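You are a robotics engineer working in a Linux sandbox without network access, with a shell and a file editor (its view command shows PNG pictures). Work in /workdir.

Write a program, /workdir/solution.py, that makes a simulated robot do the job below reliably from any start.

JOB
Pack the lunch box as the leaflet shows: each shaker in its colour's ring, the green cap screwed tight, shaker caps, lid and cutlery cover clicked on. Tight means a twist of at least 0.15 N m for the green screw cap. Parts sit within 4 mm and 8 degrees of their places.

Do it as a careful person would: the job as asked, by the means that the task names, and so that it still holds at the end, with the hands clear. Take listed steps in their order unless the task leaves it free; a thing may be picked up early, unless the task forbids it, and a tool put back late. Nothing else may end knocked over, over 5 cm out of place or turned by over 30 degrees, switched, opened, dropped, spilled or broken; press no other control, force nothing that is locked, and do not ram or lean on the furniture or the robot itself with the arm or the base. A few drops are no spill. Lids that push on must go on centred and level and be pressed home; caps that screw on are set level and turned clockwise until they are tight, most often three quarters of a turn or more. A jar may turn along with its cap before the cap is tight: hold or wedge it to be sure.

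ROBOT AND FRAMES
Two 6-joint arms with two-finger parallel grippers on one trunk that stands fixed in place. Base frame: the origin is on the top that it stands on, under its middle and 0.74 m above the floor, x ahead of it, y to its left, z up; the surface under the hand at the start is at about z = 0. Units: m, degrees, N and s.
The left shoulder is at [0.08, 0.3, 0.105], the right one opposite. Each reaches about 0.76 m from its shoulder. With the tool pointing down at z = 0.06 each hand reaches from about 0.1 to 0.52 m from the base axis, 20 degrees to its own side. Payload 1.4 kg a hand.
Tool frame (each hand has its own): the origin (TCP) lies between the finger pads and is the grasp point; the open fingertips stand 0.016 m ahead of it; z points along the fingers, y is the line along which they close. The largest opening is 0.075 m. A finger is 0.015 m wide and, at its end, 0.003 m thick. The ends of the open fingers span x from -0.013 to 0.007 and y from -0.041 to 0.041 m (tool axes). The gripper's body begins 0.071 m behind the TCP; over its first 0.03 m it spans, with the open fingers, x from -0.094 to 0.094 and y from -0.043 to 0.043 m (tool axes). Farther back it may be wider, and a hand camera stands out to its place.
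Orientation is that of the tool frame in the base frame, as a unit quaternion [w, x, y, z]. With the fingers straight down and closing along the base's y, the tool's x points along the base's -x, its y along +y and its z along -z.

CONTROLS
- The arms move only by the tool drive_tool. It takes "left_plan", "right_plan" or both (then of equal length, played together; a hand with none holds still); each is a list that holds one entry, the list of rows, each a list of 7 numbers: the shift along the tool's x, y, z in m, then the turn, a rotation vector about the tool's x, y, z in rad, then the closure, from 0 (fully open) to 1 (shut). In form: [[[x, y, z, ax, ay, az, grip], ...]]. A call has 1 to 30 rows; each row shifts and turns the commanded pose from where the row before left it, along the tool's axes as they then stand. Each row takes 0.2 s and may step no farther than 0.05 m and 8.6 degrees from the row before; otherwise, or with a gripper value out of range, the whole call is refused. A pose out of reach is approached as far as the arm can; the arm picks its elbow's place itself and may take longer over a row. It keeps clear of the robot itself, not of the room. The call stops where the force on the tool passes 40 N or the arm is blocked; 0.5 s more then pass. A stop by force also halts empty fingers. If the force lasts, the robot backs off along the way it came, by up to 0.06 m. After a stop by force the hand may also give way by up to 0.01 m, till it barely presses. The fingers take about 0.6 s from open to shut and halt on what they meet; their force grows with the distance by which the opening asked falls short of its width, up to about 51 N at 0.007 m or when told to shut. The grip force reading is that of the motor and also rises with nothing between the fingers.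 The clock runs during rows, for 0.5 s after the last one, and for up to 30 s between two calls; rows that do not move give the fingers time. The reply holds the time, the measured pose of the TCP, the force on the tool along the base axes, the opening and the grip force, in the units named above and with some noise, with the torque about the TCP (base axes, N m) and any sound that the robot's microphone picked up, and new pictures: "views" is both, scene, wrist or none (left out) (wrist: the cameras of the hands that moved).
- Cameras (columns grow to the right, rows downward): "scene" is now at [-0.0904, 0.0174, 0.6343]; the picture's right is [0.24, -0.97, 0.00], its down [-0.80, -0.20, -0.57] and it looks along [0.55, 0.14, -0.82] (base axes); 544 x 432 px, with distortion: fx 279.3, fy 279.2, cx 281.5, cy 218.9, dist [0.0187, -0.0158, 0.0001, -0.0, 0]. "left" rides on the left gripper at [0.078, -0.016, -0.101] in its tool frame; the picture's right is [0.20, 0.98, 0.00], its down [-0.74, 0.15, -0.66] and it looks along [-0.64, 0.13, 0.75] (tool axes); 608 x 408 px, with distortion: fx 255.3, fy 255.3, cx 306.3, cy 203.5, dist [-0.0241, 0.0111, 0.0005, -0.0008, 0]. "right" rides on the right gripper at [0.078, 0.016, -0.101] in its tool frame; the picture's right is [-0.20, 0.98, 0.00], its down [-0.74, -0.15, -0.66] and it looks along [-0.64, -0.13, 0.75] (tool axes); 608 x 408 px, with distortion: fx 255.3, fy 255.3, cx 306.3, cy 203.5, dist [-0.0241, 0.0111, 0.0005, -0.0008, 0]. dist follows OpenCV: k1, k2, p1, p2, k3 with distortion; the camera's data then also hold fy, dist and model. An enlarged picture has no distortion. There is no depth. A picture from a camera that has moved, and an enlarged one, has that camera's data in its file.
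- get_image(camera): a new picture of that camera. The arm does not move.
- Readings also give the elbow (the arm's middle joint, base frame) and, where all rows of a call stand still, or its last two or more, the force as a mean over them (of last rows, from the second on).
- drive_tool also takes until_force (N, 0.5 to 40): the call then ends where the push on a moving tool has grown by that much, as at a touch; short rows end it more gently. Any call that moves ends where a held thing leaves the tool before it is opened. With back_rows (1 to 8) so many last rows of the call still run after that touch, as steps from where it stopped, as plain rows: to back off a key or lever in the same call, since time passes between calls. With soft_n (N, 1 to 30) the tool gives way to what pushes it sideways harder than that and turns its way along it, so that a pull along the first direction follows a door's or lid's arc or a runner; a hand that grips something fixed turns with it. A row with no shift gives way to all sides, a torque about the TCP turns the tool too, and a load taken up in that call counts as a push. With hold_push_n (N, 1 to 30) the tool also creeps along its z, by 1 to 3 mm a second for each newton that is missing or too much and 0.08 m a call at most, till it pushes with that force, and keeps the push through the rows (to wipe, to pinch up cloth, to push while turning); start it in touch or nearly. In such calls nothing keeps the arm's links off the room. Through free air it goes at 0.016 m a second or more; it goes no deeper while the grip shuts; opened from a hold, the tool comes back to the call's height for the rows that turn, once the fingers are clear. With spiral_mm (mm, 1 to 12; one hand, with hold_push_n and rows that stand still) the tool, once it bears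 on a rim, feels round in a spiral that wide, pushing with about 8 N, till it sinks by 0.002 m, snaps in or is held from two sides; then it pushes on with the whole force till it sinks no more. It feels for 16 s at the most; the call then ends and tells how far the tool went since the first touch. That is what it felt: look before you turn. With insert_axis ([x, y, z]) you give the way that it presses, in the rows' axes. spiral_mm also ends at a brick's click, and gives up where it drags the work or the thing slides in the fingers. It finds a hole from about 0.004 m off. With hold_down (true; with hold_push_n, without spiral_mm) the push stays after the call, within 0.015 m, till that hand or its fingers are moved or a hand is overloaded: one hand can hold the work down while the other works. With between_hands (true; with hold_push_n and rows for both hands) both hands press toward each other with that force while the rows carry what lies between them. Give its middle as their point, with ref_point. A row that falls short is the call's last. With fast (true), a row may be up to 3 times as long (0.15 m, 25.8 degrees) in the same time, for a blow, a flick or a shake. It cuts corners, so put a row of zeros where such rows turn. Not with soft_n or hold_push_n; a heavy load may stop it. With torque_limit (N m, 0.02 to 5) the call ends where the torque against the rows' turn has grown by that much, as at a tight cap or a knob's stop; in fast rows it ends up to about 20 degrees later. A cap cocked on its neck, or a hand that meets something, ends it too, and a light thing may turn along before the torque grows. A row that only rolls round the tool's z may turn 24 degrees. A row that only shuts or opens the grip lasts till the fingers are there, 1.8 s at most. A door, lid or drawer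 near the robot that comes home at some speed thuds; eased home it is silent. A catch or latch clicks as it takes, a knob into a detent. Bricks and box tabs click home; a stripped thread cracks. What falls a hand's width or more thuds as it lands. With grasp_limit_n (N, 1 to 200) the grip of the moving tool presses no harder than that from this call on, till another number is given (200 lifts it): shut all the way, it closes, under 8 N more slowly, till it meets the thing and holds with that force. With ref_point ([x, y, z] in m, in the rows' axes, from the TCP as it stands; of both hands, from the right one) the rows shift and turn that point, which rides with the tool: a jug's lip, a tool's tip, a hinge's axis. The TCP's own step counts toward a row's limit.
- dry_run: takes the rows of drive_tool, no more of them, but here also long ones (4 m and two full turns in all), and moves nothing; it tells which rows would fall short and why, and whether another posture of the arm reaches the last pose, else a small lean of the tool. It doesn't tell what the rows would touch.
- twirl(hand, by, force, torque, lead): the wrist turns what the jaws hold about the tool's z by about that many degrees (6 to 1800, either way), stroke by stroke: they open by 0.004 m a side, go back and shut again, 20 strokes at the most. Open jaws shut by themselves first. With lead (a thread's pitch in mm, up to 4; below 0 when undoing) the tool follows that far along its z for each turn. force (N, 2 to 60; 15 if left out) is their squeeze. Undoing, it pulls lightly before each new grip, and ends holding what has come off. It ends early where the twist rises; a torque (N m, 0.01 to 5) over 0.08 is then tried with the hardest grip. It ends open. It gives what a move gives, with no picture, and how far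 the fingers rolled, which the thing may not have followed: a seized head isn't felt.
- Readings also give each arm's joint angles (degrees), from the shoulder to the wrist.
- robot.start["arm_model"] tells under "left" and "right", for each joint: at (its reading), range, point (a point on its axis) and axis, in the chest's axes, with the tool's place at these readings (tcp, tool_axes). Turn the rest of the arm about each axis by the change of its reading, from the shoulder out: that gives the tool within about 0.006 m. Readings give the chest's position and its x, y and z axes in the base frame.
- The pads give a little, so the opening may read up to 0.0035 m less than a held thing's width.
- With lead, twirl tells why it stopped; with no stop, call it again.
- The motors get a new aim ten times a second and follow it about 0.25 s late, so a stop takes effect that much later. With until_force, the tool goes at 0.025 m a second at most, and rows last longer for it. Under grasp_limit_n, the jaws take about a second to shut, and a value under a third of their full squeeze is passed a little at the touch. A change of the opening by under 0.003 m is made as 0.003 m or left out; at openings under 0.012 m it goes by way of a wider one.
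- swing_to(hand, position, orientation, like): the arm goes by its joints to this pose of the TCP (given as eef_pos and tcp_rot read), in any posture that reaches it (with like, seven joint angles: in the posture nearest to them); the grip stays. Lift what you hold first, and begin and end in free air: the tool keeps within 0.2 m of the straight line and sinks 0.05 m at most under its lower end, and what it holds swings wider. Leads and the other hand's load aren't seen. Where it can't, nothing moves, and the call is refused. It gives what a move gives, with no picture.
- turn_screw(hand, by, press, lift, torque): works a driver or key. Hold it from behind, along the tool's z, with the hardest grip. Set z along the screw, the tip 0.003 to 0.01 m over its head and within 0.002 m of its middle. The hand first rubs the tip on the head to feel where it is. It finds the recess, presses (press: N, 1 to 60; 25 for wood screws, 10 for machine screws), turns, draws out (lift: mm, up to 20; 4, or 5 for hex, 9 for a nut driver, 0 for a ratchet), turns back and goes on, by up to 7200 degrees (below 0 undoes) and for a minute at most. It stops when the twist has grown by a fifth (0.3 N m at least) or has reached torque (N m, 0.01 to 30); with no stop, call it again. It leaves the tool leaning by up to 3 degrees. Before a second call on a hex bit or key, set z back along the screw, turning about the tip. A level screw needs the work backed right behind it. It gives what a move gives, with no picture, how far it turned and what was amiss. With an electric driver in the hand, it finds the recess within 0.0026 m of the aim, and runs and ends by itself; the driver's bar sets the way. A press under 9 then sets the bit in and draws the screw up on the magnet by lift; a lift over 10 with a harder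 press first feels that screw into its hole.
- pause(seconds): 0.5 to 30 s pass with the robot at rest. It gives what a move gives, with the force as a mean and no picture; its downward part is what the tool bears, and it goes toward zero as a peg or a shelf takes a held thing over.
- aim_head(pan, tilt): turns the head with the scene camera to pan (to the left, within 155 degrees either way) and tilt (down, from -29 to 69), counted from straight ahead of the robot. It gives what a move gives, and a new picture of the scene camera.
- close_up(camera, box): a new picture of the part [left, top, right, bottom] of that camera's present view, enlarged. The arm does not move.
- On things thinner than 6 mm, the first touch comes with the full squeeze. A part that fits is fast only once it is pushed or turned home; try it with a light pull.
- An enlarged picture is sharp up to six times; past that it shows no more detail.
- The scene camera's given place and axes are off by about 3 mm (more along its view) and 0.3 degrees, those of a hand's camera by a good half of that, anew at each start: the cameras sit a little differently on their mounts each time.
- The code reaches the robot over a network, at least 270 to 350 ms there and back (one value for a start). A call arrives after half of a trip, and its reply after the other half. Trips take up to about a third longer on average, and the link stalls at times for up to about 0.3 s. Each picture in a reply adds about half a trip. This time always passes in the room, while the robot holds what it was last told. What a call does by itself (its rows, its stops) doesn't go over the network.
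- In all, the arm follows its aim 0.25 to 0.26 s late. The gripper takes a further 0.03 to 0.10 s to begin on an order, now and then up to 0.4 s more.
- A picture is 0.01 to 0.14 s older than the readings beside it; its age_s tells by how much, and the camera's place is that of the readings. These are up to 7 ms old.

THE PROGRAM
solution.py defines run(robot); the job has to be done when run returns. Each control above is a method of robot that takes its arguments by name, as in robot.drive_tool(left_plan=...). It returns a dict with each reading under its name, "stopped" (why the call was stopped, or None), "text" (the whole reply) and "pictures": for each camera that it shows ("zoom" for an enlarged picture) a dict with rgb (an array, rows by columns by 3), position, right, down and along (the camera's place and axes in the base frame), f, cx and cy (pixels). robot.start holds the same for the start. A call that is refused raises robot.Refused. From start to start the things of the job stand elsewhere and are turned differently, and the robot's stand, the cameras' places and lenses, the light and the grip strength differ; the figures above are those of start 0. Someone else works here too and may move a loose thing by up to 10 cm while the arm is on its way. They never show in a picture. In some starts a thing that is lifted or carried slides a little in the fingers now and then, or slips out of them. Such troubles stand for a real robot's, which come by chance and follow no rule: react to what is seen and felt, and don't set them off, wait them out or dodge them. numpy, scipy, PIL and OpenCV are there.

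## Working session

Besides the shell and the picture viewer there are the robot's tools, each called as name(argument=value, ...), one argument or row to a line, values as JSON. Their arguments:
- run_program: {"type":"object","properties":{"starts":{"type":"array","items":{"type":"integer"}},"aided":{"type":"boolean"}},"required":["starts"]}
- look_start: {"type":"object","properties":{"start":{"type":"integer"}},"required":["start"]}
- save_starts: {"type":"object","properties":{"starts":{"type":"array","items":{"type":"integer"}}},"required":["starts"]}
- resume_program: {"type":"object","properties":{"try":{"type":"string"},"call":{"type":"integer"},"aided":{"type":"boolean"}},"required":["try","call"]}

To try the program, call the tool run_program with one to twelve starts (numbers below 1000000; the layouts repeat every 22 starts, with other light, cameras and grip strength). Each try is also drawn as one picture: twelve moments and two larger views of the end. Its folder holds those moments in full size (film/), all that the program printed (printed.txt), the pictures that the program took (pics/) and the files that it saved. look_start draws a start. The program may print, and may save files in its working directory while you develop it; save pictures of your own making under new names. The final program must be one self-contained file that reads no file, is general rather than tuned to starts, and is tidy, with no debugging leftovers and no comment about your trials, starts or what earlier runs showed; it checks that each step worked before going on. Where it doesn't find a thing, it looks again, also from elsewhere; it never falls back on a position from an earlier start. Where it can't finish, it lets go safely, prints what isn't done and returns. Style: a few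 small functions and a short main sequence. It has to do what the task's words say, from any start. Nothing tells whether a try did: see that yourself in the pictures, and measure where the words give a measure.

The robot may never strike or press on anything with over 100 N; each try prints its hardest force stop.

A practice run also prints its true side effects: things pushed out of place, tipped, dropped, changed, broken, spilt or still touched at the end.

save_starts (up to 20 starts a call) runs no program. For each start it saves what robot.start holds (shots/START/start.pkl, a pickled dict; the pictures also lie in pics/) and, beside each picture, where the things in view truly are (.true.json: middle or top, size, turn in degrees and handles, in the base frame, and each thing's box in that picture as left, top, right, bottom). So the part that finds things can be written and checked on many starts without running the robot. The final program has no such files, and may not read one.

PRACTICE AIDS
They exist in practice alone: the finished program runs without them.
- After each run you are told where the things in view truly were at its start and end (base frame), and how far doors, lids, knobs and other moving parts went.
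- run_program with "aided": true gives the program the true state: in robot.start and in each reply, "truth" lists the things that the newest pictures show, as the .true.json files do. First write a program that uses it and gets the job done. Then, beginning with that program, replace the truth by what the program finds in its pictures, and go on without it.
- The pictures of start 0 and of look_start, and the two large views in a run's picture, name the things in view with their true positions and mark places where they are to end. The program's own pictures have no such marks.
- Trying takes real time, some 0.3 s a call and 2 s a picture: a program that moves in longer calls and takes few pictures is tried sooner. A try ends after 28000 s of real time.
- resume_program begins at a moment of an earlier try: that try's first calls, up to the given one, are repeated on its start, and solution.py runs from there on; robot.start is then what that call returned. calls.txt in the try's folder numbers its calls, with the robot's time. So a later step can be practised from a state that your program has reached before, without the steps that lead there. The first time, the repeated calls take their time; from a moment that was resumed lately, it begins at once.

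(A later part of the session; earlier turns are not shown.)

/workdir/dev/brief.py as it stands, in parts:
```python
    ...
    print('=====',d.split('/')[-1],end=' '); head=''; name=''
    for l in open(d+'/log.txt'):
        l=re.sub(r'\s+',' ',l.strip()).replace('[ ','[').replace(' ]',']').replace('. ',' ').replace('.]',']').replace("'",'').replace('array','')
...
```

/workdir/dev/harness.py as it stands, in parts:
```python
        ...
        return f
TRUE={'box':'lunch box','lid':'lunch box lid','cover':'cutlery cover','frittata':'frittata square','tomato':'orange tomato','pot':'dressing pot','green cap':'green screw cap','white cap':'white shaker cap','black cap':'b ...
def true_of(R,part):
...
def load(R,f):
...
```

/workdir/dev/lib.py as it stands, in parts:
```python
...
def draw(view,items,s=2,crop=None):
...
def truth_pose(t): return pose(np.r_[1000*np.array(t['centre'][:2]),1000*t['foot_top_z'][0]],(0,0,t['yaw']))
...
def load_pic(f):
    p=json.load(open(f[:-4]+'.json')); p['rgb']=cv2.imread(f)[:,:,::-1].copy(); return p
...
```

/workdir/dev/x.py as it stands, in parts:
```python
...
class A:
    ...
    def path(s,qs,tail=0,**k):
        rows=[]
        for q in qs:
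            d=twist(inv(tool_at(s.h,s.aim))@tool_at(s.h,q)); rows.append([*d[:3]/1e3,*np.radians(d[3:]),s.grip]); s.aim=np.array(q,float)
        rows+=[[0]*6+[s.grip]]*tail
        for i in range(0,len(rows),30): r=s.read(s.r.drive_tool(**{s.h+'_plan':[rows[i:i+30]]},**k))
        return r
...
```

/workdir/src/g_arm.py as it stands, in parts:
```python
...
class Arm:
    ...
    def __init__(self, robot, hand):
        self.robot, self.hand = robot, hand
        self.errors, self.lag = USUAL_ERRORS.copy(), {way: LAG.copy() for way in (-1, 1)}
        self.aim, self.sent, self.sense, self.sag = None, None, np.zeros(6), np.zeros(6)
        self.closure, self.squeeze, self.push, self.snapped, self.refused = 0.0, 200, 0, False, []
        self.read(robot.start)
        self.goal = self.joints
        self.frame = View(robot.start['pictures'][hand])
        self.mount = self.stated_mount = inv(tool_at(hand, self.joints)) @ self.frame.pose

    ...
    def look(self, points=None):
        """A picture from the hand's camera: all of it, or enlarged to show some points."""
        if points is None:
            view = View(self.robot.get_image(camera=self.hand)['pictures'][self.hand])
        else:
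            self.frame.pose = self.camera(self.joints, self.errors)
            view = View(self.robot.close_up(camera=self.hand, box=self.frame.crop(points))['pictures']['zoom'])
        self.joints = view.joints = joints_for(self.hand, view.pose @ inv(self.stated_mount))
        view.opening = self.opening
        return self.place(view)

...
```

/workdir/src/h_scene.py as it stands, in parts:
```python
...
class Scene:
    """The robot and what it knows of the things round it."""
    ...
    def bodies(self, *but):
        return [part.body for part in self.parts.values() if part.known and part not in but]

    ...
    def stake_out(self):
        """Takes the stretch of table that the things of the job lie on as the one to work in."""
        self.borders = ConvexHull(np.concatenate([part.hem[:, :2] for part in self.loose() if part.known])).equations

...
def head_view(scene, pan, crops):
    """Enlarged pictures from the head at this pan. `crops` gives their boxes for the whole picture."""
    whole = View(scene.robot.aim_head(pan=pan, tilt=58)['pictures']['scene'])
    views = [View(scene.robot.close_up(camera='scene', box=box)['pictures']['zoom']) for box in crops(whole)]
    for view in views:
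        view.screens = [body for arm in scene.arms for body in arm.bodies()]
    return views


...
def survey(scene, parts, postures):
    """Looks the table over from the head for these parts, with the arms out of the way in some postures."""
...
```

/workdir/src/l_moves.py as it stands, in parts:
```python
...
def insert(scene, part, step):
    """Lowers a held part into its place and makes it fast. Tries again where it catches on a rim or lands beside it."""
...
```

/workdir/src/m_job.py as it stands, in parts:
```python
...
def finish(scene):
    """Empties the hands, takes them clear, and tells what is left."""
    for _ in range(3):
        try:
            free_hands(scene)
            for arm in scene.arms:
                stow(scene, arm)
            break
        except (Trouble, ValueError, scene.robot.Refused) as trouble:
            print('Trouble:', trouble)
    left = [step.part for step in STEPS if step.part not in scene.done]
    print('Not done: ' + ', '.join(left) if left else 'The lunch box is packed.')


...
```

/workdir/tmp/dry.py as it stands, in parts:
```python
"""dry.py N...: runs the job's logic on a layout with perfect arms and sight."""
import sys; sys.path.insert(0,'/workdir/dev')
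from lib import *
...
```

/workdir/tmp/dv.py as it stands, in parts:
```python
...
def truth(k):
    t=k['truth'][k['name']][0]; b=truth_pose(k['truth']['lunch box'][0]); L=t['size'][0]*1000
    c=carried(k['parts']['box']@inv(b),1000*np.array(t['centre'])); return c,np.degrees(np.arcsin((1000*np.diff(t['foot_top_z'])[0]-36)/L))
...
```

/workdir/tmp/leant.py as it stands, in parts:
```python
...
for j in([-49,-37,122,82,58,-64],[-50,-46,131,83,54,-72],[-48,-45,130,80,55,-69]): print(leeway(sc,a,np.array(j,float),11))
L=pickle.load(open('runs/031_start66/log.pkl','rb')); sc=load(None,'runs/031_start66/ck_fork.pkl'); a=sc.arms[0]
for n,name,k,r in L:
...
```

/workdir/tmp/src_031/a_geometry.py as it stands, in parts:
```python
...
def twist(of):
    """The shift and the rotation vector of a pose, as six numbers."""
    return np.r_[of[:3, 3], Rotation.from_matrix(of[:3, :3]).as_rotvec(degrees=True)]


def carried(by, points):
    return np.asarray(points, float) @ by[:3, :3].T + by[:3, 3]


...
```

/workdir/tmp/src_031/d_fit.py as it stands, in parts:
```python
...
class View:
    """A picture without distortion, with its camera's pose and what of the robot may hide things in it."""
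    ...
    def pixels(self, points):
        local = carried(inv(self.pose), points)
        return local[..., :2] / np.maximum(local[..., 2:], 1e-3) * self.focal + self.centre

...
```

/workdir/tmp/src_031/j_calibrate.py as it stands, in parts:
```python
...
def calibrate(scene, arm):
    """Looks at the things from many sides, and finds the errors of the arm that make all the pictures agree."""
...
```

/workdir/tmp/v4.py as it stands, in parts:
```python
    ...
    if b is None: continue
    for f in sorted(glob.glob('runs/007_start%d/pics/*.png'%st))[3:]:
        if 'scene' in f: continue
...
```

View /workdir/runs/033_start114/film.png

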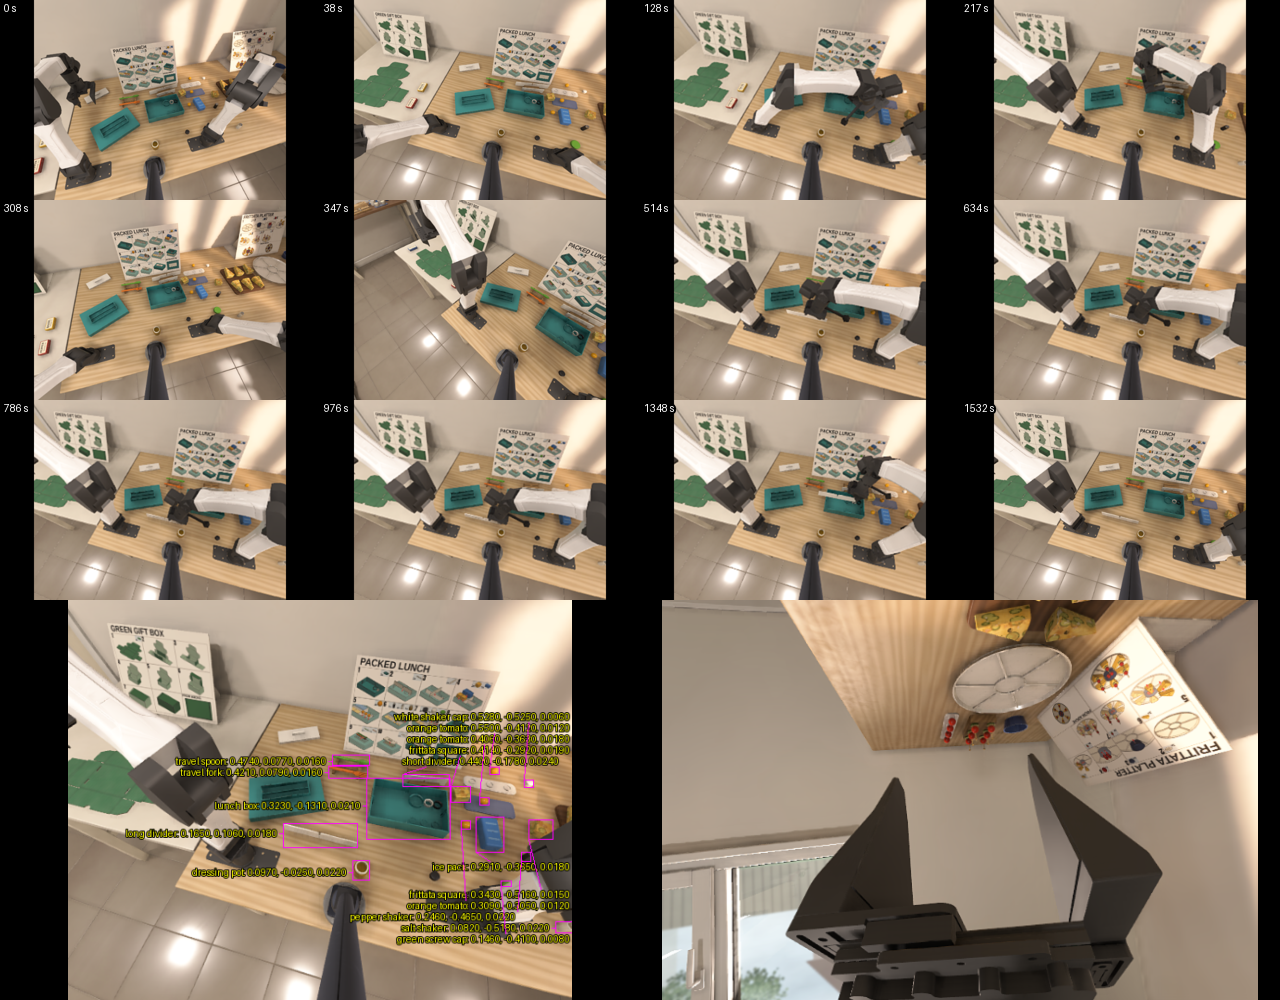

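```bash
cd /workdir; grep -H "fingers 0\|fingers 1" runs/0[23]*/log.txt | sed 's/runs\/0//; s/_start/:/; s/\/log.txt//; s/ fingers//; s/  */ /g' | tail -76 | paste - - - - | cut -c1-200; ls runs/033_start114/pics | grep png | head -60 | tr '\n' ' '; cat src/d_fit.py
```

```text
27:101:left 0.56 [-0.2 -1.9 -1.8]	27:101:right 0.57 [ 4.2 -0. 0.1]	27:31:left 0.59 [-1. -0.3 3.3]	27:31:right 0.58 [ 2.3 0.3 -0.4]
27:34:left 0.59 [ 0.5 0.9 -0.3]	27:34:right 0.57 [-0.9 0.7 1.5]	27:36:left 0.56 [-0.2 -1.5 1.4]	27:36:right 0.58 [-0.1 -0.9 3.5]
27:39:left 0.6 [ 1.7 -2. -0.6]	27:39:right 0.54 [-1.1 -0.7 0.1]	27:40:left 0.55 [ 2. -1.5 -0.7]	27:40:right 0.51 [-1.2 -2.2 1.2]
27:55:left 0.53 [-0.4 -3.5 0.4]	27:55:right 0.57 [-2.9 0.9 1.1]	27:74:left 0.55 [-2.2 -1.6 0.1]	27:74:right 0.53 [-3.2 0.4 2. ]
28:55:left 0.53 [-0.4 -3.5 0.4]	28:55:right 0.56 [-2.9 0.9 1.1]	28:66:left 0.56 [-1. 0.6 3.4]	28:66:right 0.53 [ 2.4 -0.7 -2.2]
28:67:left 0.54 [ 0.8 -1.4 0.8]	28:67:right 0.53 [-1.7 1. -0.5]	28:68:left 0.59 [ 1.7 -2.7 -3.1]	28:68:right 0.56 [-3.3 -1.1 2.9]
28:69:left 0.59 [-1. -0.7 0.4]	28:69:right 0.55 [ 0.4 1. -0.6]	28:70:left 0.55 [-1.1 -1.7 1.2]	28:70:right 0.55 [ 1. 0.5 -0.9]
28:71:left 0.51 [ 2.1 1. -0.4]	28:71:right 0.57 [ 0.4 0. -0.9]	28:76:left 0.56 [-0.1 -0.9 1.4]	28:76:right 0.5 [ 2. -0.1 -0.9]
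28:81:left 0.61 [-0.6 -0.3 -0.1]	28:81:right 0.56 [ 1.1 -1.5 1.2]	28:82:left 0.56 [ 2.1 0.5 -0.9]	28:82:right 0.59 [ 3. -1. -0.8]
31:100:left 0.58 [ 0.4 -1.7 -1.9]	31:100:right 0.57 [-0. 2. 2.5]	31:102:left 0.59 [-1.3 -0.7 0.7]	31:102:right 0.55 [-0.9 -0.8 0.6]
31:105:left 0.57 [-0.3 0.3 -1.8]	31:105:right 0.57 [-1.3 -0.9 2.9]	31:106:left 0.61 [ 1.1 -0.1 -1.2]	31:106:right 0.52 [-0.2 -0.2 0. ]
31:66:left 0.57 [-1. 0.6 3.3]	31:66:right 0.53 [ 2.4 -0.6 -2.3]	31:82:left 0.56 [ 2.1 0.5 -0.9]	31:82:right 0.59 [ 3. -1. -0.9]
31:94:left 0.56 [-0.9 0.5 0.4]	31:94:right 0.57 [ 1.3 -0.3 -1.2]	31:95:left 0.55 [ 2.4 0. -0.2]	31:95:right 0.54 [-0.5 -0.5 -0.2]
31:96:left 0.55 [-2.2 0.2 -0.2]	31:96:right 0.53 [0.2 0.6 2.4]	31:97:left 0.58 [ 0.6 -2.2 0.3]	31:97:right 0.57 [-1.1 -1.7 -0.4]
33:110:left 0.54 [-1.8 0.1 1.1]	33:110:right 0.57 [1.2 0.3 0.3]	33:111:left 0.54 [-1. 0.6 0.7]	33:111:right 0.54 [ 2.1 -0.5 1.5]
33:112:left 0.55 [ 1.2 -0.8 -0.2]	33:112:right 0.57 [-1.7 0. 0.2]	33:113:left 0.57 [-1.2 -2.4 2.5]	33:113:right 0.57 [0.8 0.3 1.2]
33:114:left 0.56 [ 0.8 -0.8 0.8]	33:114:right 0.56 [-4.1 -1.6 3.2]	33:115:left 0.53 [1.9 0.3 0.4]	33:115:right 0.56 [-0.2 -0.3 1.6]
33:120:left 0.57 [ 0.3 -0.9 -0.6]	33:120:right 0.54 [ 0.3 -0.9 0.5]	33:121:left 0.56 [-2.9 -0.1 1.6]	33:121:right 0.57 [ 1.5 -0.7 -1.4]
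33:123:left 0.53 [ 1.5 -2. 1.9]	33:123:right 0.57 [ 3. 1.7 -3.1]	33:129:left 0.54 [ 0.6 -2.3 -2.3]	33:129:right 0.51 [-2.8 -0.6 0.7]
000_left.png 000_right.png 000_scene.png 009_scene.png 010_zoom.png 011_zoom.png 012_scene.png 013_zoom.png 014_zoom.png 015_scene.png 016_zoom.png 017_zoom.png 018_scene.png 019_zoom.png 020_zoom.png 021_scene.png 022_zoom.png 023_zoom.png 024_scene.png 025_zoom.png 026_zoom.png 037_left.png 040_left.png 044_left.png 047_left.png 050_left.png 053_left.png 056_left.png 059_left.png 061_left.png 064_left.png 067_left.png 071_left.png 078_right.png 080_right.png 083_right.png 085_right.png 089_right.png 091_right.png 094_right.png 096_right.png 100_right.png 102_right.png 105_right.png 108_right.png 109_scene.png 112_right.png 123_zoom.png 135_scene.png 136_zoom.png 137_zoom.png 138_scene.png 139_zoom.png 140_zoom.png 141_scene.png 142_zoom.png 143_zoom.png 144_scene.png 145_zoom.png 146_zoom.png # ---------------------------------------------------------------- pictures and outline fitting

TINT_AXES = np.float32([[1 / 3, 1 / 3, 1 / 3], [1, -1, 0], [0, -1, 1]])


def tints(rgb):
    """Log brightness, log red over green and log blue over green: light and exposure only add to these."""
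    return np.log(np.float32(rgb) + 6) @ TINT_AXES.T


class View:
    """A picture without distortion, with its camera's pose and what of the robot may hide things in it."""

    def __init__(self, picture):
        self.focal = np.array([picture['f'], picture.get('fy', picture['f'])])
        self.centre = np.array([picture['cx'], picture['cy']])
        self.lens = np.array([[self.focal[0], 0, self.centre[0]], [0, self.focal[1], self.centre[1]], [0, 0, 1]])
        self.rgb = picture['rgb']
        if picture.get('dist') is not None:
            self.rgb = cv2.undistort(self.rgb, self.lens, np.array(picture['dist'], float))
        self.size = np.array(self.rgb.shape[1::-1])
        self.smooth = cv2.GaussianBlur(np.float32(self.rgb), (0, 0), 0.7)
        axes = Rotation.from_matrix(np.c_[picture['right'], picture['down'], picture['along']])
        self.pose = pose(1000 * np.array(picture['position']), axes.as_rotvec(degrees=True))
        self.screens, self._likeness = [], {}

    @cached_property
    def tint(self):
        """The picture's tints less that of the table, which is found as the one that explains most wood and paper."""
        whole = tints(self.smooth)
        ground = self.at_height(np.mgrid[:self.size[1]:8, :self.size[0]:8].transpose(1, 2, 0)[..., ::-1], 0)
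        near = norm(ground - (250, 150, 0), axis=2) < 800
        tint = whole[::8, ::8][near | (near.mean() < 0.1)]
        guesses = np.mgrid[0.02:0.33:0.02, -0.5:-0.19:0.02].reshape(2, -1).T
        bare, paper = (cdist(guesses + offset, tint[:, 1:]) < 0.05 for offset in ((0, 0), (-0.1, 0.19)))
        best = ((bare.sum(1) + 0.8 * paper.sum(1) + 20) * np.exp(-50 * ((guesses - (0.18, -0.33)) ** 2).sum(1))).argmax()
        wood = np.r_[np.median(tint[:, 0]) + 0.3, guesses[best]]
        near = tint[(norm(tint[:, 1:] - wood[1:], axis=1) < 0.06) & (tint[:, 0] > wood[0] - 1)]
        return whole - np.float32(np.median(near, 0) if len(near) > 100 else wood)

    def likeness(self, colour):
        """A picture of how well each pixel matches a colour, from 0 to 100."""
        if colour not in self._likeness:
            tint, spread = np.float32(COLOURS[colour])
            off = cv2.transform(np.square((self.tint - tint) / spread), np.ones((1, 3)))
            self._likeness[colour] = np.int16(100 / (1 + (off / 6) ** 3))
        return self._likeness[colour]

    def shows(self, colour, points):
        """How well the picture matches a colour at rows of points, from 0 to 1; -1 outside the picture."""
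        local = cv2.transform(np.float32(points), self.lens @ inv(self.pose)[:3])
        depth = np.maximum(local[..., 2], 1e-3)
        found = cv2.remap(self.likeness(colour), local[..., 0] / depth, local[..., 1] / depth, cv2.INTER_NEAREST, borderValue=-100)
        return found / np.float32(100)

    @property
    def eye(self):
        return self.pose[:3, 3]

    def pixels(self, points):
        local = carried(inv(self.pose), points)
        return local[..., :2] / np.maximum(local[..., 2:], 1e-3) * self.focal + self.centre

    def rays(self, pixels):
        flat = (np.asarray(pixels, float) - self.centre) / self.focal
        rays = np.concatenate([flat, np.ones_like(flat[..., :1])], -1) @ self.pose[:3, :3].T
        return rays / norm(rays, axis=-1, keepdims=True)

    def at_height(self, pixels, z):
        rays = self.rays(pixels)
        return self.eye + rays * (z - self.eye[2]) / np.minimum(rays[..., 2:], -1e-3)

    def inside(self, pixels, margin=4):
        return ((pixels > margin) & (pixels < self.size - 1 - margin)).all(-1)

    def crop(self, points):
        """The box in the picture to enlarge for these points."""
        pixels = np.clip(self.pixels(points), 0, self.size)
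        half = self.size * np.clip((np.ptp(pixels, axis=0) + 24) / self.size, 1 / 6, 1).max() / 2
        middle = np.clip((pixels.min(0) + pixels.max(0)) / 2, half, self.size - half)
        return [int(edge) for edge in np.r_[middle - half, middle + half]]

    def sample(self, pixels):
        pixels = np.float32(pixels)
        return cv2.remap(self.smooth, pixels[..., 0], pixels[..., 1], cv2.INTER_LINEAR, borderMode=cv2.BORDER_REPLICATE)


class Outline:
    """The points on a body's edges that a view should show, and the change of colour expected across each."""

    def __init__(self, view, solids, at, others=(), most=500):
        self.view = view
        points, along = self._edge_points(solids, at, most)
        pixels = view.pixels(carried(at, points))
        across = (view.pixels(carried(at, points + 0.1 * along)) - pixels)[:, ::-1] * (1, -1)
        across /= norm(across, axis=1, keepdims=True) + 1e-9
        depth = norm(carried(at, points) - view.eye, axis=1)
        gap = np.maximum(1.5, 0.4 * view.focal[0] / depth)[:, None]
        rays = view.rays(np.r_[pixels - gap * across, pixels, pixels + gap * across])
        traced = cast([(solids, at), *others, *view.screens], view.eye, rays)
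        reach, colour, normal = (np.array(np.split(part, 3)) for part in traced)
        reach = np.minimum(reach, 1e4)
        seam = (colour[0] == colour[2]) & ((normal[0] * normal[2]).sum(1) > 0.95) & (abs(reach[0] - reach[2]) < 4)
        keep = (reach[1] > depth - 1.5) & ~seam & (colour != 'robot').all(0)
        self.points, self.across, self.origin = points[keep], across[keep], pixels[keep]
        self.change = np.array([np.subtract(COLOURS[b][0], COLOURS[a][0]) for a, b in colour[::2, keep].T]).reshape(-1, 3)
        self.change[:, 0] = np.sign(self.change[:, 0]) * np.maximum(abs(self.change[:, 0]) - 0.7, 0) / 2
        self.coloured = norm(self.change, axis=1) > 0.1

    def _edge_points(self, solids, at, most):
        view, eye = self.view, carried(inv(at), self.view.eye)
        start, end, first, second = np.concatenate([solid.edges for solid in solids]).transpose(1, 0, 2)
        horizon = ((start - eye) * first).sum(1) * ((start - eye) * second).sum(1) < 0
        keep = horizon | ((first * second).sum(1) < 0.8)
        start, way = start[keep], (end - start)[keep]
        length = np.r_[0, norm(way, axis=1).cumsum()]
        mark = np.linspace(0, length[-1], 8 * most + 2)[1:-1]
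        edge = np.searchsorted(length, mark) - 1
        along = way[edge] / norm(way[edge], axis=1, keepdims=True)
        points = start[edge] + along * (mark - length[edge])[:, None]
        shown = np.flatnonzero(view.inside(view.pixels(carried(at, points))))
        apart = 2.5 * norm(eye) / view.focal[0] / (mark[1] - mark[0])
        shown = shown[::int(max(len(shown) / most, apart, 0.5) + 0.5)]
        return points[shown], along[shown]

    def search(self, span):
        """Looks across each edge point. Gives the offsets (pixels) and strengths of the likely edges there."""
        pitch = max(1.0, span / 16)
        steps = np.arange(-np.ceil(span / pitch) - 4, np.ceil(span / pitch) + 5) * pitch
        line = self.origin[:, None] + steps[:, None] * self.across[:, None]
        side = self.across[:, None, ::-1] * (1.2, -1.2)
        colours = (self.view.sample(line) + self.view.sample(line + side) + self.view.sample(line - side)) / 3
        profile = tints(colours)
        slope, contrast = (norm(values[:, 4:-2] - values[:, 2:-4], axis=2) for values in (colours, profile))
        before, peak, after = slope[:, :-2], slope[:, 1:-1], slope[:, 2:]
        offset = steps[4:-4] + pitch * np.clip((after - before) / (2 * (2 * peak - before - after) + 1e-6), -0.5, 0.5)
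        strength = ((peak >= before) & (peak > after)) * (1 - 1 / (1 + (contrast[:, 1:-1] / 0.07) ** 2))
        step = (profile[:, 6:-2] + profile[:, 7:-1] - profile[:, 2:-6] - profile[:, 1:-7]) / 2
        match = np.einsum('psc,pc->ps', step, self.change) / ((self.change ** 2).sum(1, keepdims=True) + 1e-6)
        return offset, strength * np.where(self.coloured[:, None], np.clip(2.5 * match - 0.2, 0.03, 1), 0.5)

    def misses(self, at):
        """How far each point lies across its edge from where the search began, and how that goes with the pose."""
        tried = [at] + [at @ pose(d[:3], d[3:]) for d in 0.01 * np.eye(6)]
        across = ((self.view.pixels([carried(t, self.points) for t in tried]) - self.origin) * self.across).sum(2)
        return across[0], (across[1:] - across[0]).T / 0.01


class Fit:
    """Fits a body's pose to its edges in some views.

    `loose` says how far the body may have shifted and turned from the guess, about the pose `pivot` if one is
    given, and `span` how far to look for edges. `score` is the share of colour edges that the pictures bear out,
    `doubt` what is left uncertain."""

    def __init__(self, views, solids, guess, loose, span, others=(), pivot=None, most=500):
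        self.guess, self.pose = guess, guess
        self.score, self.count, self.doubt = 0.0, 0, np.maximum(loose, 1e-3)
        lever = np.eye(4) if pivot is None else inv(pivot) @ guess
        seen = np.array([twist(lever @ pose(d[:3], d[3:]) @ inv(lever)) for d in 0.01 * np.eye(6)]) / 0.01 / self.doubt
        self.prior = seen @ seen.T
        for wide in (span, span / 2.5, span / 8):
            self.outlines = [Outline(view, solids, self.pose, others, most) for view in views]
            self.outlines = [outline for outline in self.outlines if len(outline.points) > 5]
            if not self.outlines:
                return
            scales = [self._scale(outline) for outline in self.outlines]
            found = [outline.search(max(wide * s, 4)) for outline, s in zip(self.outlines, scales)]
            for window in wide * np.array([0.6, 0.4, 0.28, 0.2]):
                self._step(found, scales, window, wide == span)
        self._rate(found, scales)

    def _scale(self, outline):
        """Pixels to the millimetre."""
        return outline.view.focal[0] / np.median(norm(carried(self.pose, outline.points) - outline.view.eye, axis=1))

    def _step(self, found, scales, within, coarse):
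        weight = self.prior
        pull = -weight @ twist(inv(self.guess) @ self.pose)
        for outline, (offset, strength), scale in zip(self.outlines, found, scales):
            now, slope = outline.misses(self.pose)
            miss, window = offset - now[:, None], max(within * scale, 0.9)
            belief = strength * np.exp(-0.5 * (miss / window) ** 2)
            belief *= np.where(outline.coloured, 1, 0.3 if coarse else 1)[:, None] / (belief.sum(1, keepdims=True) + 0.15)
            trust = min(30 / len(now), 1) / max(min(window, 2.5), 0.25 * scale) ** 2
            weight = weight + trust * slope.T @ (slope * belief.sum(1, keepdims=True))
            pull = pull + trust * slope.T @ (belief * miss).sum(1)
        step = np.linalg.solve(weight, pull)
        self.pose, self.doubt = self.pose @ pose(step[:3], step[3:]), np.sqrt(np.diag(inv(weight)))

    def _rate(self, found, scales):
        borne, coloured = [], []
        for outline, (offset, strength), scale in zip(self.outlines, found, scales):
            close = abs(offset - outline.misses(self.pose)[0][:, None]) < max(1.3, 0.7 * scale)
            borne.append(np.minimum((strength * close).max(1) / 0.4, 1))
            coloured.append(outline.coloured)
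        borne, coloured = np.concatenate(borne), np.concatenate(coloured)
        self.count = len(borne)
        self.score = np.average(borne, weights=np.where(coloured, 1, 0.15))
```

```bash
cd /workdir; cat > tmp/s114.py <<'E'
import sys; sys.path.insert(0,'dev')
from harness import *
run='runs/'+sys.argv[1]
sc=load(None,run+'/ck_calibrated.pkl')
ims=[]
for n in sys.argv[2:]:
    v=View(load_pic(f'{run}/pics/{int(n):03d}_zoom.png')); ims.append(draw(v,sc.bodies(),s=2))
cv2.imwrite('tmp/a.png',np.hstack(ims)[:,:,::-1][::1,::1] if len(ims)<3 else cv2.resize(np.vstack([np.hstack(ims[:2]),np.hstack(ims[2:4])]),None,fx=.75,fy=.75)[:,:,::-1])
for n,p in sc.parts.items(): print(n,p.known,twist(p.pose)[[0,1,2,5]].round(),p.doubt,end='; ')
E
python3 tmp/s114.py 033_start114 13 14; rm -rf fits log.txt; cat src/f_search.py
```

```text
leaflet True [539. -95.  -0.   2.] 7.0; box True [ 324. -135.    5.  -88.] 1.5; lid True [267. 179.   1. -66.] 1.5; cover True [561. 306.   0. -64.] 1.5; rack True [ 459. -174.   -0.  -84.] 7.0; long divider True [ 481. -172.    6.  -84.] 7.0; short divider True [ 437. -176.    6.  -84.] 7.0; board True [ 342. -700.    0.    0.] 7.0; tray True [ 403. -385.   -0.   90.] 7.0; dish True [ 487. -392.   -0.   90.] 7.0; ice pack True [ 293. -370.    0.    3.] 1.5; frittata 1 True [ 346. -522.    4.  -15.] 1.5; frittata 2 True [ 422. -292.   -0.   14.] 1.5; tomato 1 True [ 549. -409.   11.    0.] 1.5; tomato 2 True [ 312. -309.    1.   -0.] 1.5; tomato 3 True [ 98. -32.  -1.  -0.] 1.5; pot True [103. -24.   0.  -0.] 1.5; salt shaker True [  82. -527.    0.    0.] 1.5; pepper shaker True [ 250. -471.    0.    0.] 1.5; green cap True [ 146. -414.   -0.   -0.] 1.5; white cap True [ 534. -533.    0.    0.] 1.5; black cap True [ 133. -222.   -0.   -0.] 1.5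; spoon True [474.  83.  11. -92.] 1.5; fork True [421.  85.  12. -92.] 1.5; rest True [450.  79.   0. -93.] 7.0; # ---------------------------------------------------------------- finding things

def within_reach(points):
    return (np.hypot(points[:, 0] - 60, abs(points[:, 1]) - 300) < 780) & (points[:, 0] > -130)


def vacant(bodies, points):
    """Which points lie outside the hulls of all these bodies."""
    return np.all([(carried(inv(at), points) @ solid.planes[0][:, :3].T + solid.planes[0][:, 3]).max(-1) > 4
                   for solids, at in [*bodies, (STAND, np.eye(4))] for solid in solids], 0)


def rim_match(view, kind, places, z, gap, stride=1):
    """For places (x, y, heading): how well the picture has the kind's colours inside its outline and not outside."""
    angle = np.radians(places[:, 2])
    spin, middle = np.complex64(np.exp(1j * angle))[:, None], np.complex64(places[:, :2] @ (1, 1j))[:, None]
    steps = []
    for colour, points, normals, spans in kind.rims:
        points, normals = (np.complex64(part[::stride] @ (1, 1j)) * spin for part in (points, normals))
        points += middle
        far_side = ((points - complex(*view.eye[:2])) * normals.conj()).real > 0
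        heights = np.where(far_side, *np.float32(z + spans[::stride, ::-1].T))
        probes = (points + way * normals for way in (-gap, gap))
        inner, outer = (view.shows(colour, cv2.merge([probe.real, probe.imag, heights])) for probe in probes)
        steps.append(np.where(np.minimum(inner, outer) < 0, 0.2, inner * (1 - 0.9 * outer)))
    return np.hstack(steps).mean(1)


def candidates(view, kind, z, around, radius, count, taken):
    """The best few places of a kind in one picture, each as its match and its pose."""
    stride = max(1, int(0.6 * kind.step * view.focal[0] / norm(view.eye - np.r_[around[:2], 0])))
    coloured = cv2.dilate(view.likeness(kind.rims[0][0])[::stride, ::stride], np.ones((5, 5))) > 50
    spots = view.at_height(np.argwhere(coloured)[:, ::-1] * stride, z + kind.rims[0][3].mean())
    spots[:, :2] = (spots[:, :2] / kind.step).round() * kind.step
    near = (norm(spots[:, :2] - around[:2], axis=1) < radius + kind.radius) & within_reach(spots)
    spots = np.unique(spots[near].round(2), axis=0)
    if len(spots):
        ways = spots - view.eye
        spots = spots[cast(view.screens, view.eye, ways / norm(ways, axis=1, keepdims=True))[0] > norm(ways, axis=1)]
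    if not len(spots):
        return []
    middle = kind.rims[0][1].mean(0)
    headings = np.arange(0, max(kind.period, 1), np.degrees(1.4 * kind.step / norm(kind.rims[0][1] - middle, axis=1).max()))
    offsets = np.array([np.r_[-turn(z=angle)[:2, :2] @ middle, angle] for angle in headings])
    places = (spots[:, None] * (1, 1, 0) + offsets).reshape(-1, 3)
    for stride, kept in ((4, 1500), (1, 300)):
        batches = np.array_split(places, len(places) // 20000 + 1)
        match = np.concatenate([rim_match(view, kind, batch, z, kind.step, stride) for batch in batches])
        if stride == 1:
            match *= vacant(taken, places * (1, 1, 0) + (0, 0, z + 6))
        best = np.argsort(-match)[:kept]
        places, match = places[best], match[best]
    found = []
    for value, (x, y, angle) in zip(match, places):
        if value > 0.25 and len(found) < count and all(norm(at[:2, 3] - (x, y)) > 5 * kind.step for _, at in found):
            found.append((value, pose((x, y, z), (0, 0, angle))))
    return found


def search(views, kind, z, around, radius, taken=()):
    """The likely poses of a kind of thing at a height, near a point and outside some bodies, by falling merit."""
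    rough = [(value, at, view) for view in views for value, at in candidates(view, kind, z, around, radius, 4, taken)]
    fitted = []
    for _, at, view in sorted(rough, key=lambda item: -item[0])[:10]:
        for guess in (at, at @ turn(z=180)) if kind is BOX else (at,):
            loose = (2 * kind.step, 2 * kind.step, 0, 0, 0, 6 if kind.period else 0)
            fit = Fit([view], kind.solids, guess, loose, 2 * kind.step, most=250)
            place = np.r_[fit.pose[:2, 3], heading(fit.pose[:, 0])]
            match = rim_match(view, kind, place[None], z, 1 + 0.4 * kind.step)[0]
            if norm(place[:2] - around[:2]) < radius and vacant(taken, fit.pose[:3, 3] + (0, 0, 6)):
                fitted.append((np.sqrt(match * fit.score), fit.pose))
    return sorted(fitted, key=lambda item: -item[0])
```

View /workdir/tmp/a.png

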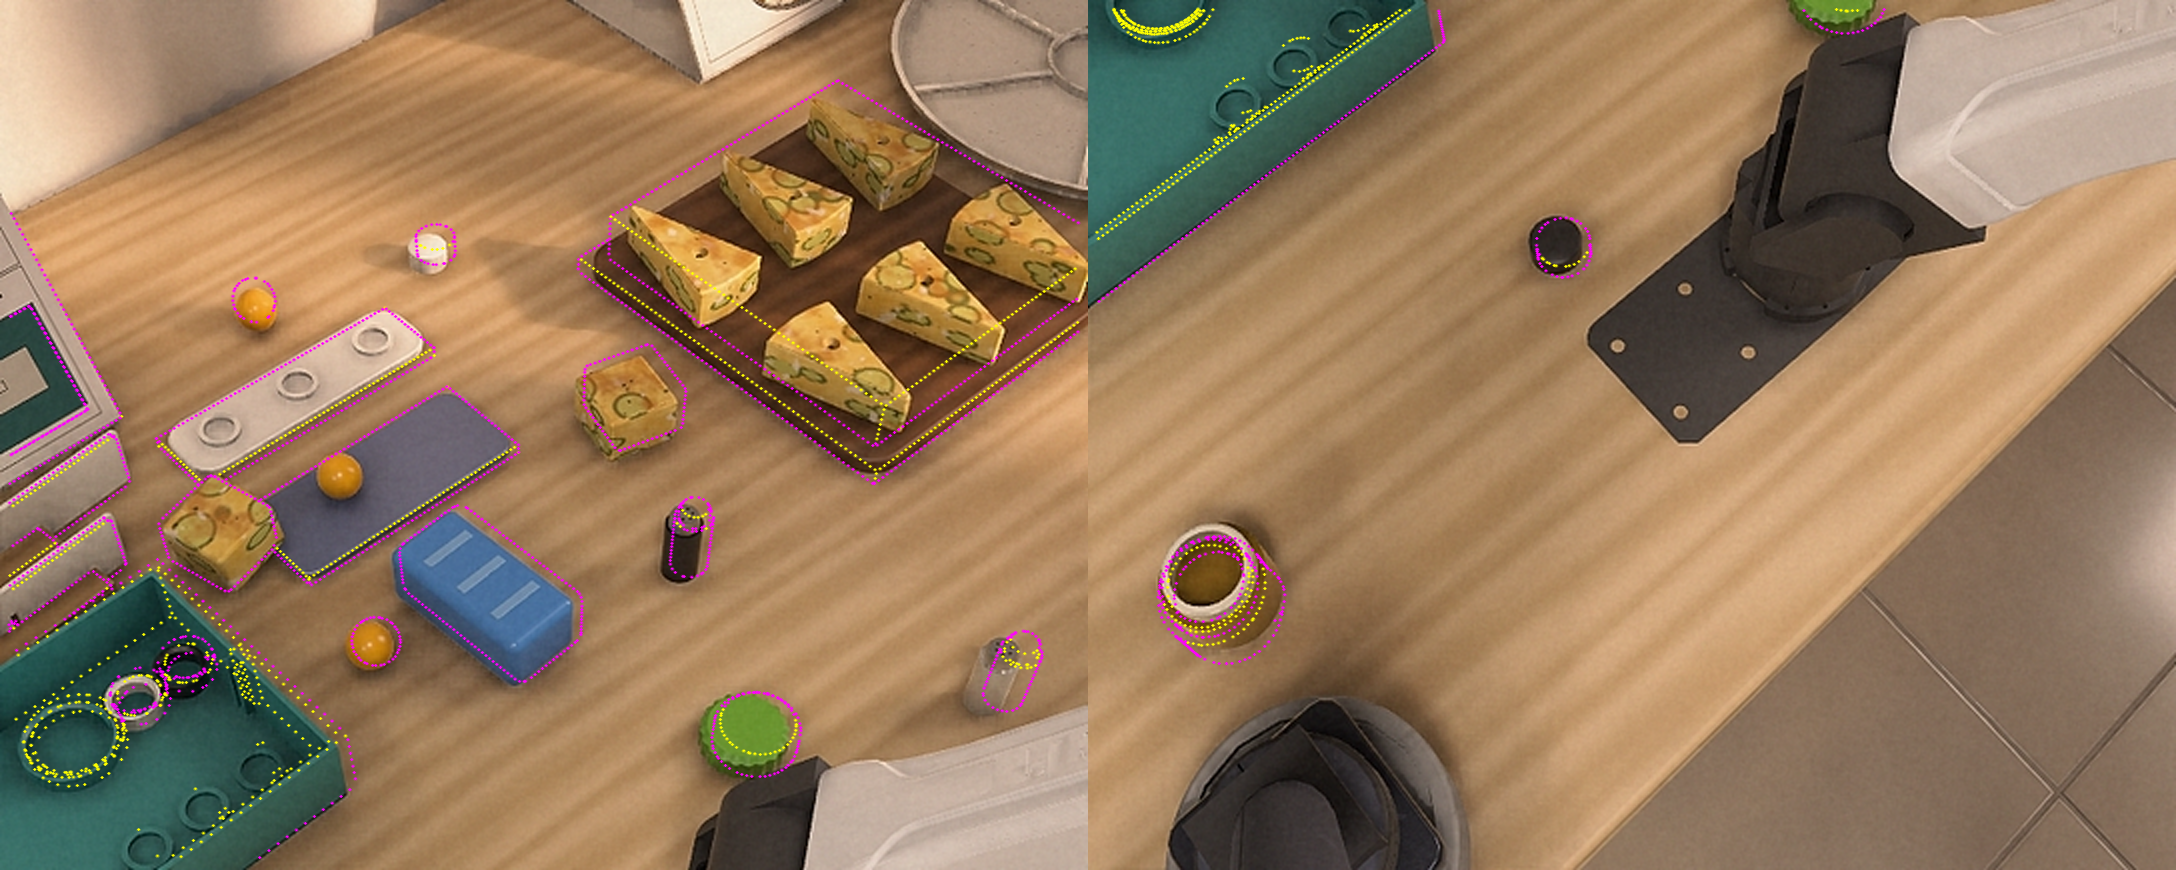

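```bash
cd /workdir; cat > dev/replay.py <<'E'
"""Replays survey and calibration from the saved pictures of a run."""
import sys; sys.path.insert(0,'/workdir/dev')
from lib import *
import lib
G=lib.__dict__
TRUE={'box':'lunch box','lid':'lunch box lid','cover':'cutlery cover','frittata':'frittata square','tomato':'orange tomato','pot':'dressing pot','green cap':'green screw cap','white cap':'white shaker cap','black cap':'black shaker cap','spoon':'travel spoon','fork':'travel fork'}
class Replay:
    Refused=KeyError; n=0
    def __init__(s,run):
        s.run=run; s.L=pickle.load(open(run+'/log.pkl','rb')); s.start=dict(s.L[0][3],pictures={h:load_pic(f'{run}/pics/000_{h}.png') for h in('left','right')})
        s.files=sorted(glob.glob(run+'/pics/*.png'),key=lambda f:int(os.path.basename(f).split('_')[0]))[3:]
        s.calls=[c for c in s.L if c[1] in('get_image','close_up','aim_head')]; s.k=0
        s.truth={}
        for n,name,k,r in s.calls[:42][::-1]:
            seen={}
            for t in r.get('truth') or []: seen.setdefault(t['name'],[]).append(t)
            for name,T in seen.items():
                if len(T)>=len(s.truth.get(name,[])): s.truth[name]=T
    def pop(s,**k):
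        f=s.files[s.k]; s.reply=s.calls[s.k][3]; s.n=s.calls[s.k][0]; s.k+=1
        return dict(s.reply,pictures={f[:-4].split('_')[-1]:load_pic(f)})
    get_image=close_up=aim_head=pop
def start(run):
    R=Replay(run); scene=Scene(R)
    for a in scene.arms:
        a.mount=a.stated_mount=pickle.load(open(run+'/ck_calibrated.pkl','rb'))['arms'][scene.arms.index(a)]['stated_mount']; a.opening=75
    return R,scene
def _stow(scene,arm,posture=TUCKED): arm.joints=arm.goal=posture
G.update(stow=_stow,travel=lambda *a,**k:0,viewpoints=lambda s,a,l,c:[0]*c)
def errors(R,scene):
    out={}
    for n,p in scene.parts.items():
        T=R.truth.get(TRUE.get(n.rstrip(' 123'),n),[])
        if p.kind.holds and T:
            out[n]=min(((p.pose-truth_pose(t))[:3,3] for t in T),key=norm) if p.known else None
    return out
E
cat > tmp/r114.py <<'E'
import sys; sys.path.insert(0,'dev')
from replay import *
R,sc=start('runs/033_start114')
_s=G['search']
def search(views,kind,*a):
    f=_s(views,kind,*a)
    if len(views)>3 and kind in(TOMATO,FRITTATA): print([(round(m,2),*at[:2,3].round()) for m,at in f[:6]])
    return f
G['search']=search
survey(sc,sc.parts.values(),[PARKED]); sc.stake_out(); sc['box'].period=180
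show=lambda:print({n:e if e is None else e.round() for n,e in errors(R,sc).items()})
show()
_a=G['adjust']
def adjust(arm,S):
    poses,miss=_a(arm,S); print(' n',len(S),'miss',round(miss,2),arm.errors.round(1))
    for p,at in poses.items():
        m=[norm(v.pixels(carried(at,pt))-px) for v,q,pt,px in S if q is p]; print('    ',p.name,(at-p.pose)[:3,3].round(1),np.round(m).astype(int))
    return poses,miss
for a in sc.arms:
    if a.hand=='right': G['adjust']=adjust
    calibrate(sc,a); show()
E
python3 tmp/r114.py 2>&1 | sed 's/np.float64//g; s/array//g; s/  */ /g' | cut -c1-900
```

```text
[((0.77), (346.0), (-515.0)), ((0.72), (418.0), (-291.0)), ((0.67), (420.0), (-294.0)), ((0.54), (303.0), (-790.0)), ((0.52), (394.0), (-629.0)), ((0.48), (304.0), (-709.0))]
[((0.72), (418.0), (-291.0)), ((0.67), (420.0), (-294.0)), ((0.54), (303.0), (-790.0)), ((0.52), (394.0), (-629.0)), ((0.48), (304.0), (-709.0)), ((0.48), (392.0), (-624.0))]
[((0.72), (551.0), (-408.0)), ((0.72), (310.0), (-302.0)), ((0.69), (553.0), (-412.0)), ((0.69), (312.0), (-305.0)), ((0.55), (114.0), (-24.0)), ((0.53), (412.0), (-363.0))]
[((0.72), (310.0), (-302.0)), ((0.69), (312.0), (-305.0)), ((0.55), (114.0), (-24.0)), ((0.53), (412.0), (-363.0)), ((0.51), (116.0), (-26.0)), ((0.49), (118.0), (-27.0))]
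[((0.55), (114.0), (-24.0)), ((0.53), (412.0), (-363.0)), ((0.51), (116.0), (-26.0)), ((0.49), (118.0), (-27.0)), ((0.48), (414.0), (-366.0)), ((0.45), (113.0), (-23.0))]
{'box': ([ 3., 2., -0.]), 'lid': ([-0., 3., -0.]), 'long divider': ([ 0., 2., -0.]), 'short divider': ([ 0., 3., -0.]), 'ice pack': ([3., 0., 0.]), 'frittata 1': ([3., 1., 0.]), 'frittata 2': ([4., 1., 0.]), 'tomato 1': ([1., 4., 0.]), 'tomato 2': ([1., 3., 0.]), 'tomato 3': ([-195., 281., -0.]), 'pot': ([1., 4., 0.]), 'salt shaker': ([4., 1., 0.]), 'pepper shaker': ([ 4., -3., 0.]), 'green cap': ([4., 1., 0.]), 'white cap': ([2., 1., 0.]), 'black cap': ([3., 3., 0.]), 'spoon': ([-2., 4., -0.]), 'fork': ([ 2., 2., -0.])}
left fingers 0.56 [ 0.8 -0.8 0.8]
left 87 0.68 [ 6.63 8.72 -1.87 0.12 -0.16 -0.12 1.25 0.43 1.22 0.02 0.39 0.61 0.17 -1.04 -0.1 0.06 -0.01]
left 86 0.62 [ 5.83 8.01 -0.93 0.14 -0.05 -0. 1.07 0.46 1.2 0.02 0.34 0.74 0.15 -1.19 -0.09 0.05 -0.01]
{'box': ([-3., 5., 5.]), 'lid': ([-2., 6., 0.]), 'long divider': ([ 0., 2., -0.]), 'short divider': ([ 0., 3., -0.]), 'ice pack': ([ 3., -8., 0.]), 'frittata 1': ([3., 1., 0.]), 'frittata 2': ([ 9., -5., 3.]), 'tomato 1': ([1., 4., 0.]), 'tomato 2': ([ 2., -3., 1.]), 'tomato 3': ([-195., 281., -0.]), 'pot': ([-1., 8., 0.]), 'salt shaker': ([4., 1., 0.]), 'pepper shaker': ([ 5., -23., 0.]), 'green cap': ([4., 1., 0.]), 'white cap': ([2., 1., 0.]), 'black cap': ([3., 3., 0.]), 'spoon': ([-0., 6., -2.]), 'fork': ([-1., 6., -1.])}
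right fingers 0.56 [-4.1 -1.6 3.2]
 n 76 miss 0.86 [11.9 0.9 2.8 0.1 -0. 0.9 1. -0.2 -3.9 0.1 -0.8 0.1 0.1 -3.4 -0.2 -0.1 -0. ]
 ice pack [-0.1 4.5 -0. ] [0]
 frittata 2 [-0.7 2.3 -5.7] [2 8 0]
 tomato 2 [ 0.3 0.4 -3.1] [0 0 2 3 1]
 pepper shaker [-1.3 18.1 0.1] [1 1 1]
 green cap [-3.2 -5.2 0. ] [1 2]
 frittata 1 [ 1.9 -3.3 0.5] [0]
 salt shaker [-3.4 -8.4 0. ] [0]
 tomato 1 [ 0.7 -3.2 4.6] [1 1]
 white cap [ 2.8 -6.9 0. ] [2 1]
 box [ 4.7 -8.7 -0.2] [1 1 0 1 3 3 3 3 5 5 3 6]
 black cap [-2.6 -6.1 -0.1] [1 1]
 spoon [ 1.5 -2.3 0. ] [ 3 3 0 0 1 0 8 8 4 3 3 7 20 19 7]
 tomato 3 [-15.5 -10.7 -0.7] [0]
 pot [ 1.2 -7.9 0.1] [3 0]
 cover [-2.1 -2.3 0.1] [8 2 7 1 1 1 1 0]
 fork [ 1.6 0.3 -0.5] [ 2 2 0 1 0 0 3 3 2 11 10 2]
 lid [-5.5 17.8 0.1] [5 4 7 4]
 n 76 miss 0.71 [ 9.8 1.4 3.9 -0.1 0.3 0.1 1.4 -0.2 -4.1 0.1 -0.4 0.3 0.5 -0.9 -0.1 -0.1 -0. ]
 ice pack [-0.4 3.7 0.1] [1 1 2]
 frittata 1 [ 0.8 -6.5 2.2] [0 0]
 frittata 2 [-1.7 4.4 -2.8] [0 2 0]
 tomato 2 [ 0.3 -0.5 -0.9] [0 2 1 2 6]
 pepper shaker [-1. 16.8 0.1] [1 1 2]
 green cap [-3.6 -6.5 0. ] [1 2]
 salt shaker [ -4.5 -10.7 0. ] [0]
 tomato 1 [-1.7 -1.1 10.3] [0 0]
 white cap [ 3.3 -8.6 0. ] [2 2]
 box [ 4.9 -9.5 -0.6] [ 1 2 1 1 1 1 1 1 4 8 3 10]
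 black cap [-1.9 -4.9 -0. ] [3 1]
 spoon [ 0.4 0.3 -0. ] [1 1 2 2 1 1 1 1 0 1 1 1 1 1 1]
 tomato 3 [-15.2 -13.4 3.2] [1 0]
 pot [ 0.9 -5.4 0.1] [4 0]
 cover [-0.7 0.1 0.1] [0 1 1 1 1 1 0 0]
 fork [ 0.7 0.3 -0.2] [1 1 2 0 2 2 1 1 1 1 1 1]
right 76 0.71 [ 9.82 1.43 3.94 -0.09 0.32 0.09 1.42 -0.22 -4.11 0.07 -0.42 0.26 0.48 -0.91 -0.1 -0.09 -0.03]
 n 75 miss 0.55 [ 9.5 2. 4.5 -0.1 0.3 0.2 1.2 -0.2 -4.2 0.1 -0.3 0. 0.4 -1.2 -0.1 -0. -0. ]
 ice pack [-0.4 3.7 0.1] [1 1 2]
 frittata 1 [ 0.4 -6.1 2.7] [0 0]
 frittata 2 [-0.9 5.1 -3. ] [0 2 0]
 tomato 2 [ 0. -0.6 -1. ] [0 2 1 2 8]
 pepper shaker [-1.2 17. 0.1] [2 1 2]
 salt shaker [ -4.5 -10.3 0. ] [0]
 green cap [-4. -4.8 -0. ] [0]
 tomato 1 [-2.7 -0.3 11.3] [0 0]
 white cap [ 3.3 -8.7 0. ] [3 2]
 box [ 4.5 -9.4 -0.2] [1 2 1 1 2 1 1 1 3 3 5 6]
 black cap [-1.9 -4.5 -0. ] [3 0]
 spoon [ 0.4 0.8 -0. ] [1 1 2 2 0 0 0 0 0 1 1 1 1 0 0]
 tomato 3 [-15.2 -12.9 4.1] [1 0]
 pot [ 1. -5.3 0.1] [4 0]
 cover [-0.7 0.2 0. ] [0 1 1 1 1 0 0 0]
 fork [ 0.8 -0. -0.1] [1 0 1 0 1 1 1 1 1 0 0 1]
right 75 0.55 [ 9.54 2.01 4.54 -0.14 0.28 0.22 1.22 -0.25 -4.17 0.07 -0.3 0.01 0.44 -1.16 -0.11 -0. -0.02]
{'box': ([ 2., -4., 5.]), 'lid': ([-2., 6., 0.]), 'long divider': ([ 0., 2., -0.]), 'short divider': ([ 0., 3., -0.]), 'ice pack': ([ 2., -5., 0.]), 'frittata 1': ([ 3., -5., 3.]), 'frittata 2': ([ 8., 0., -0.]), 'tomato 1': ([-1., 3., 11.]), 'tomato 2': ([ 3., -3., 0.]), 'tomato 3': ([-211., 268., 4.]), 'pot': ([-0., 3., 0.]), 'salt shaker': ([-0., -9., 0.]), 'pepper shaker': ([ 4., -6., 0.]), 'green cap': ([-0., -4., -0.]), 'white cap': ([ 6., -8., 0.]), 'black cap': ([ 1., -1., -0.]), 'spoon': ([ 0., 6., -2.]), 'fork': ([ 0., 6., -1.])}
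```

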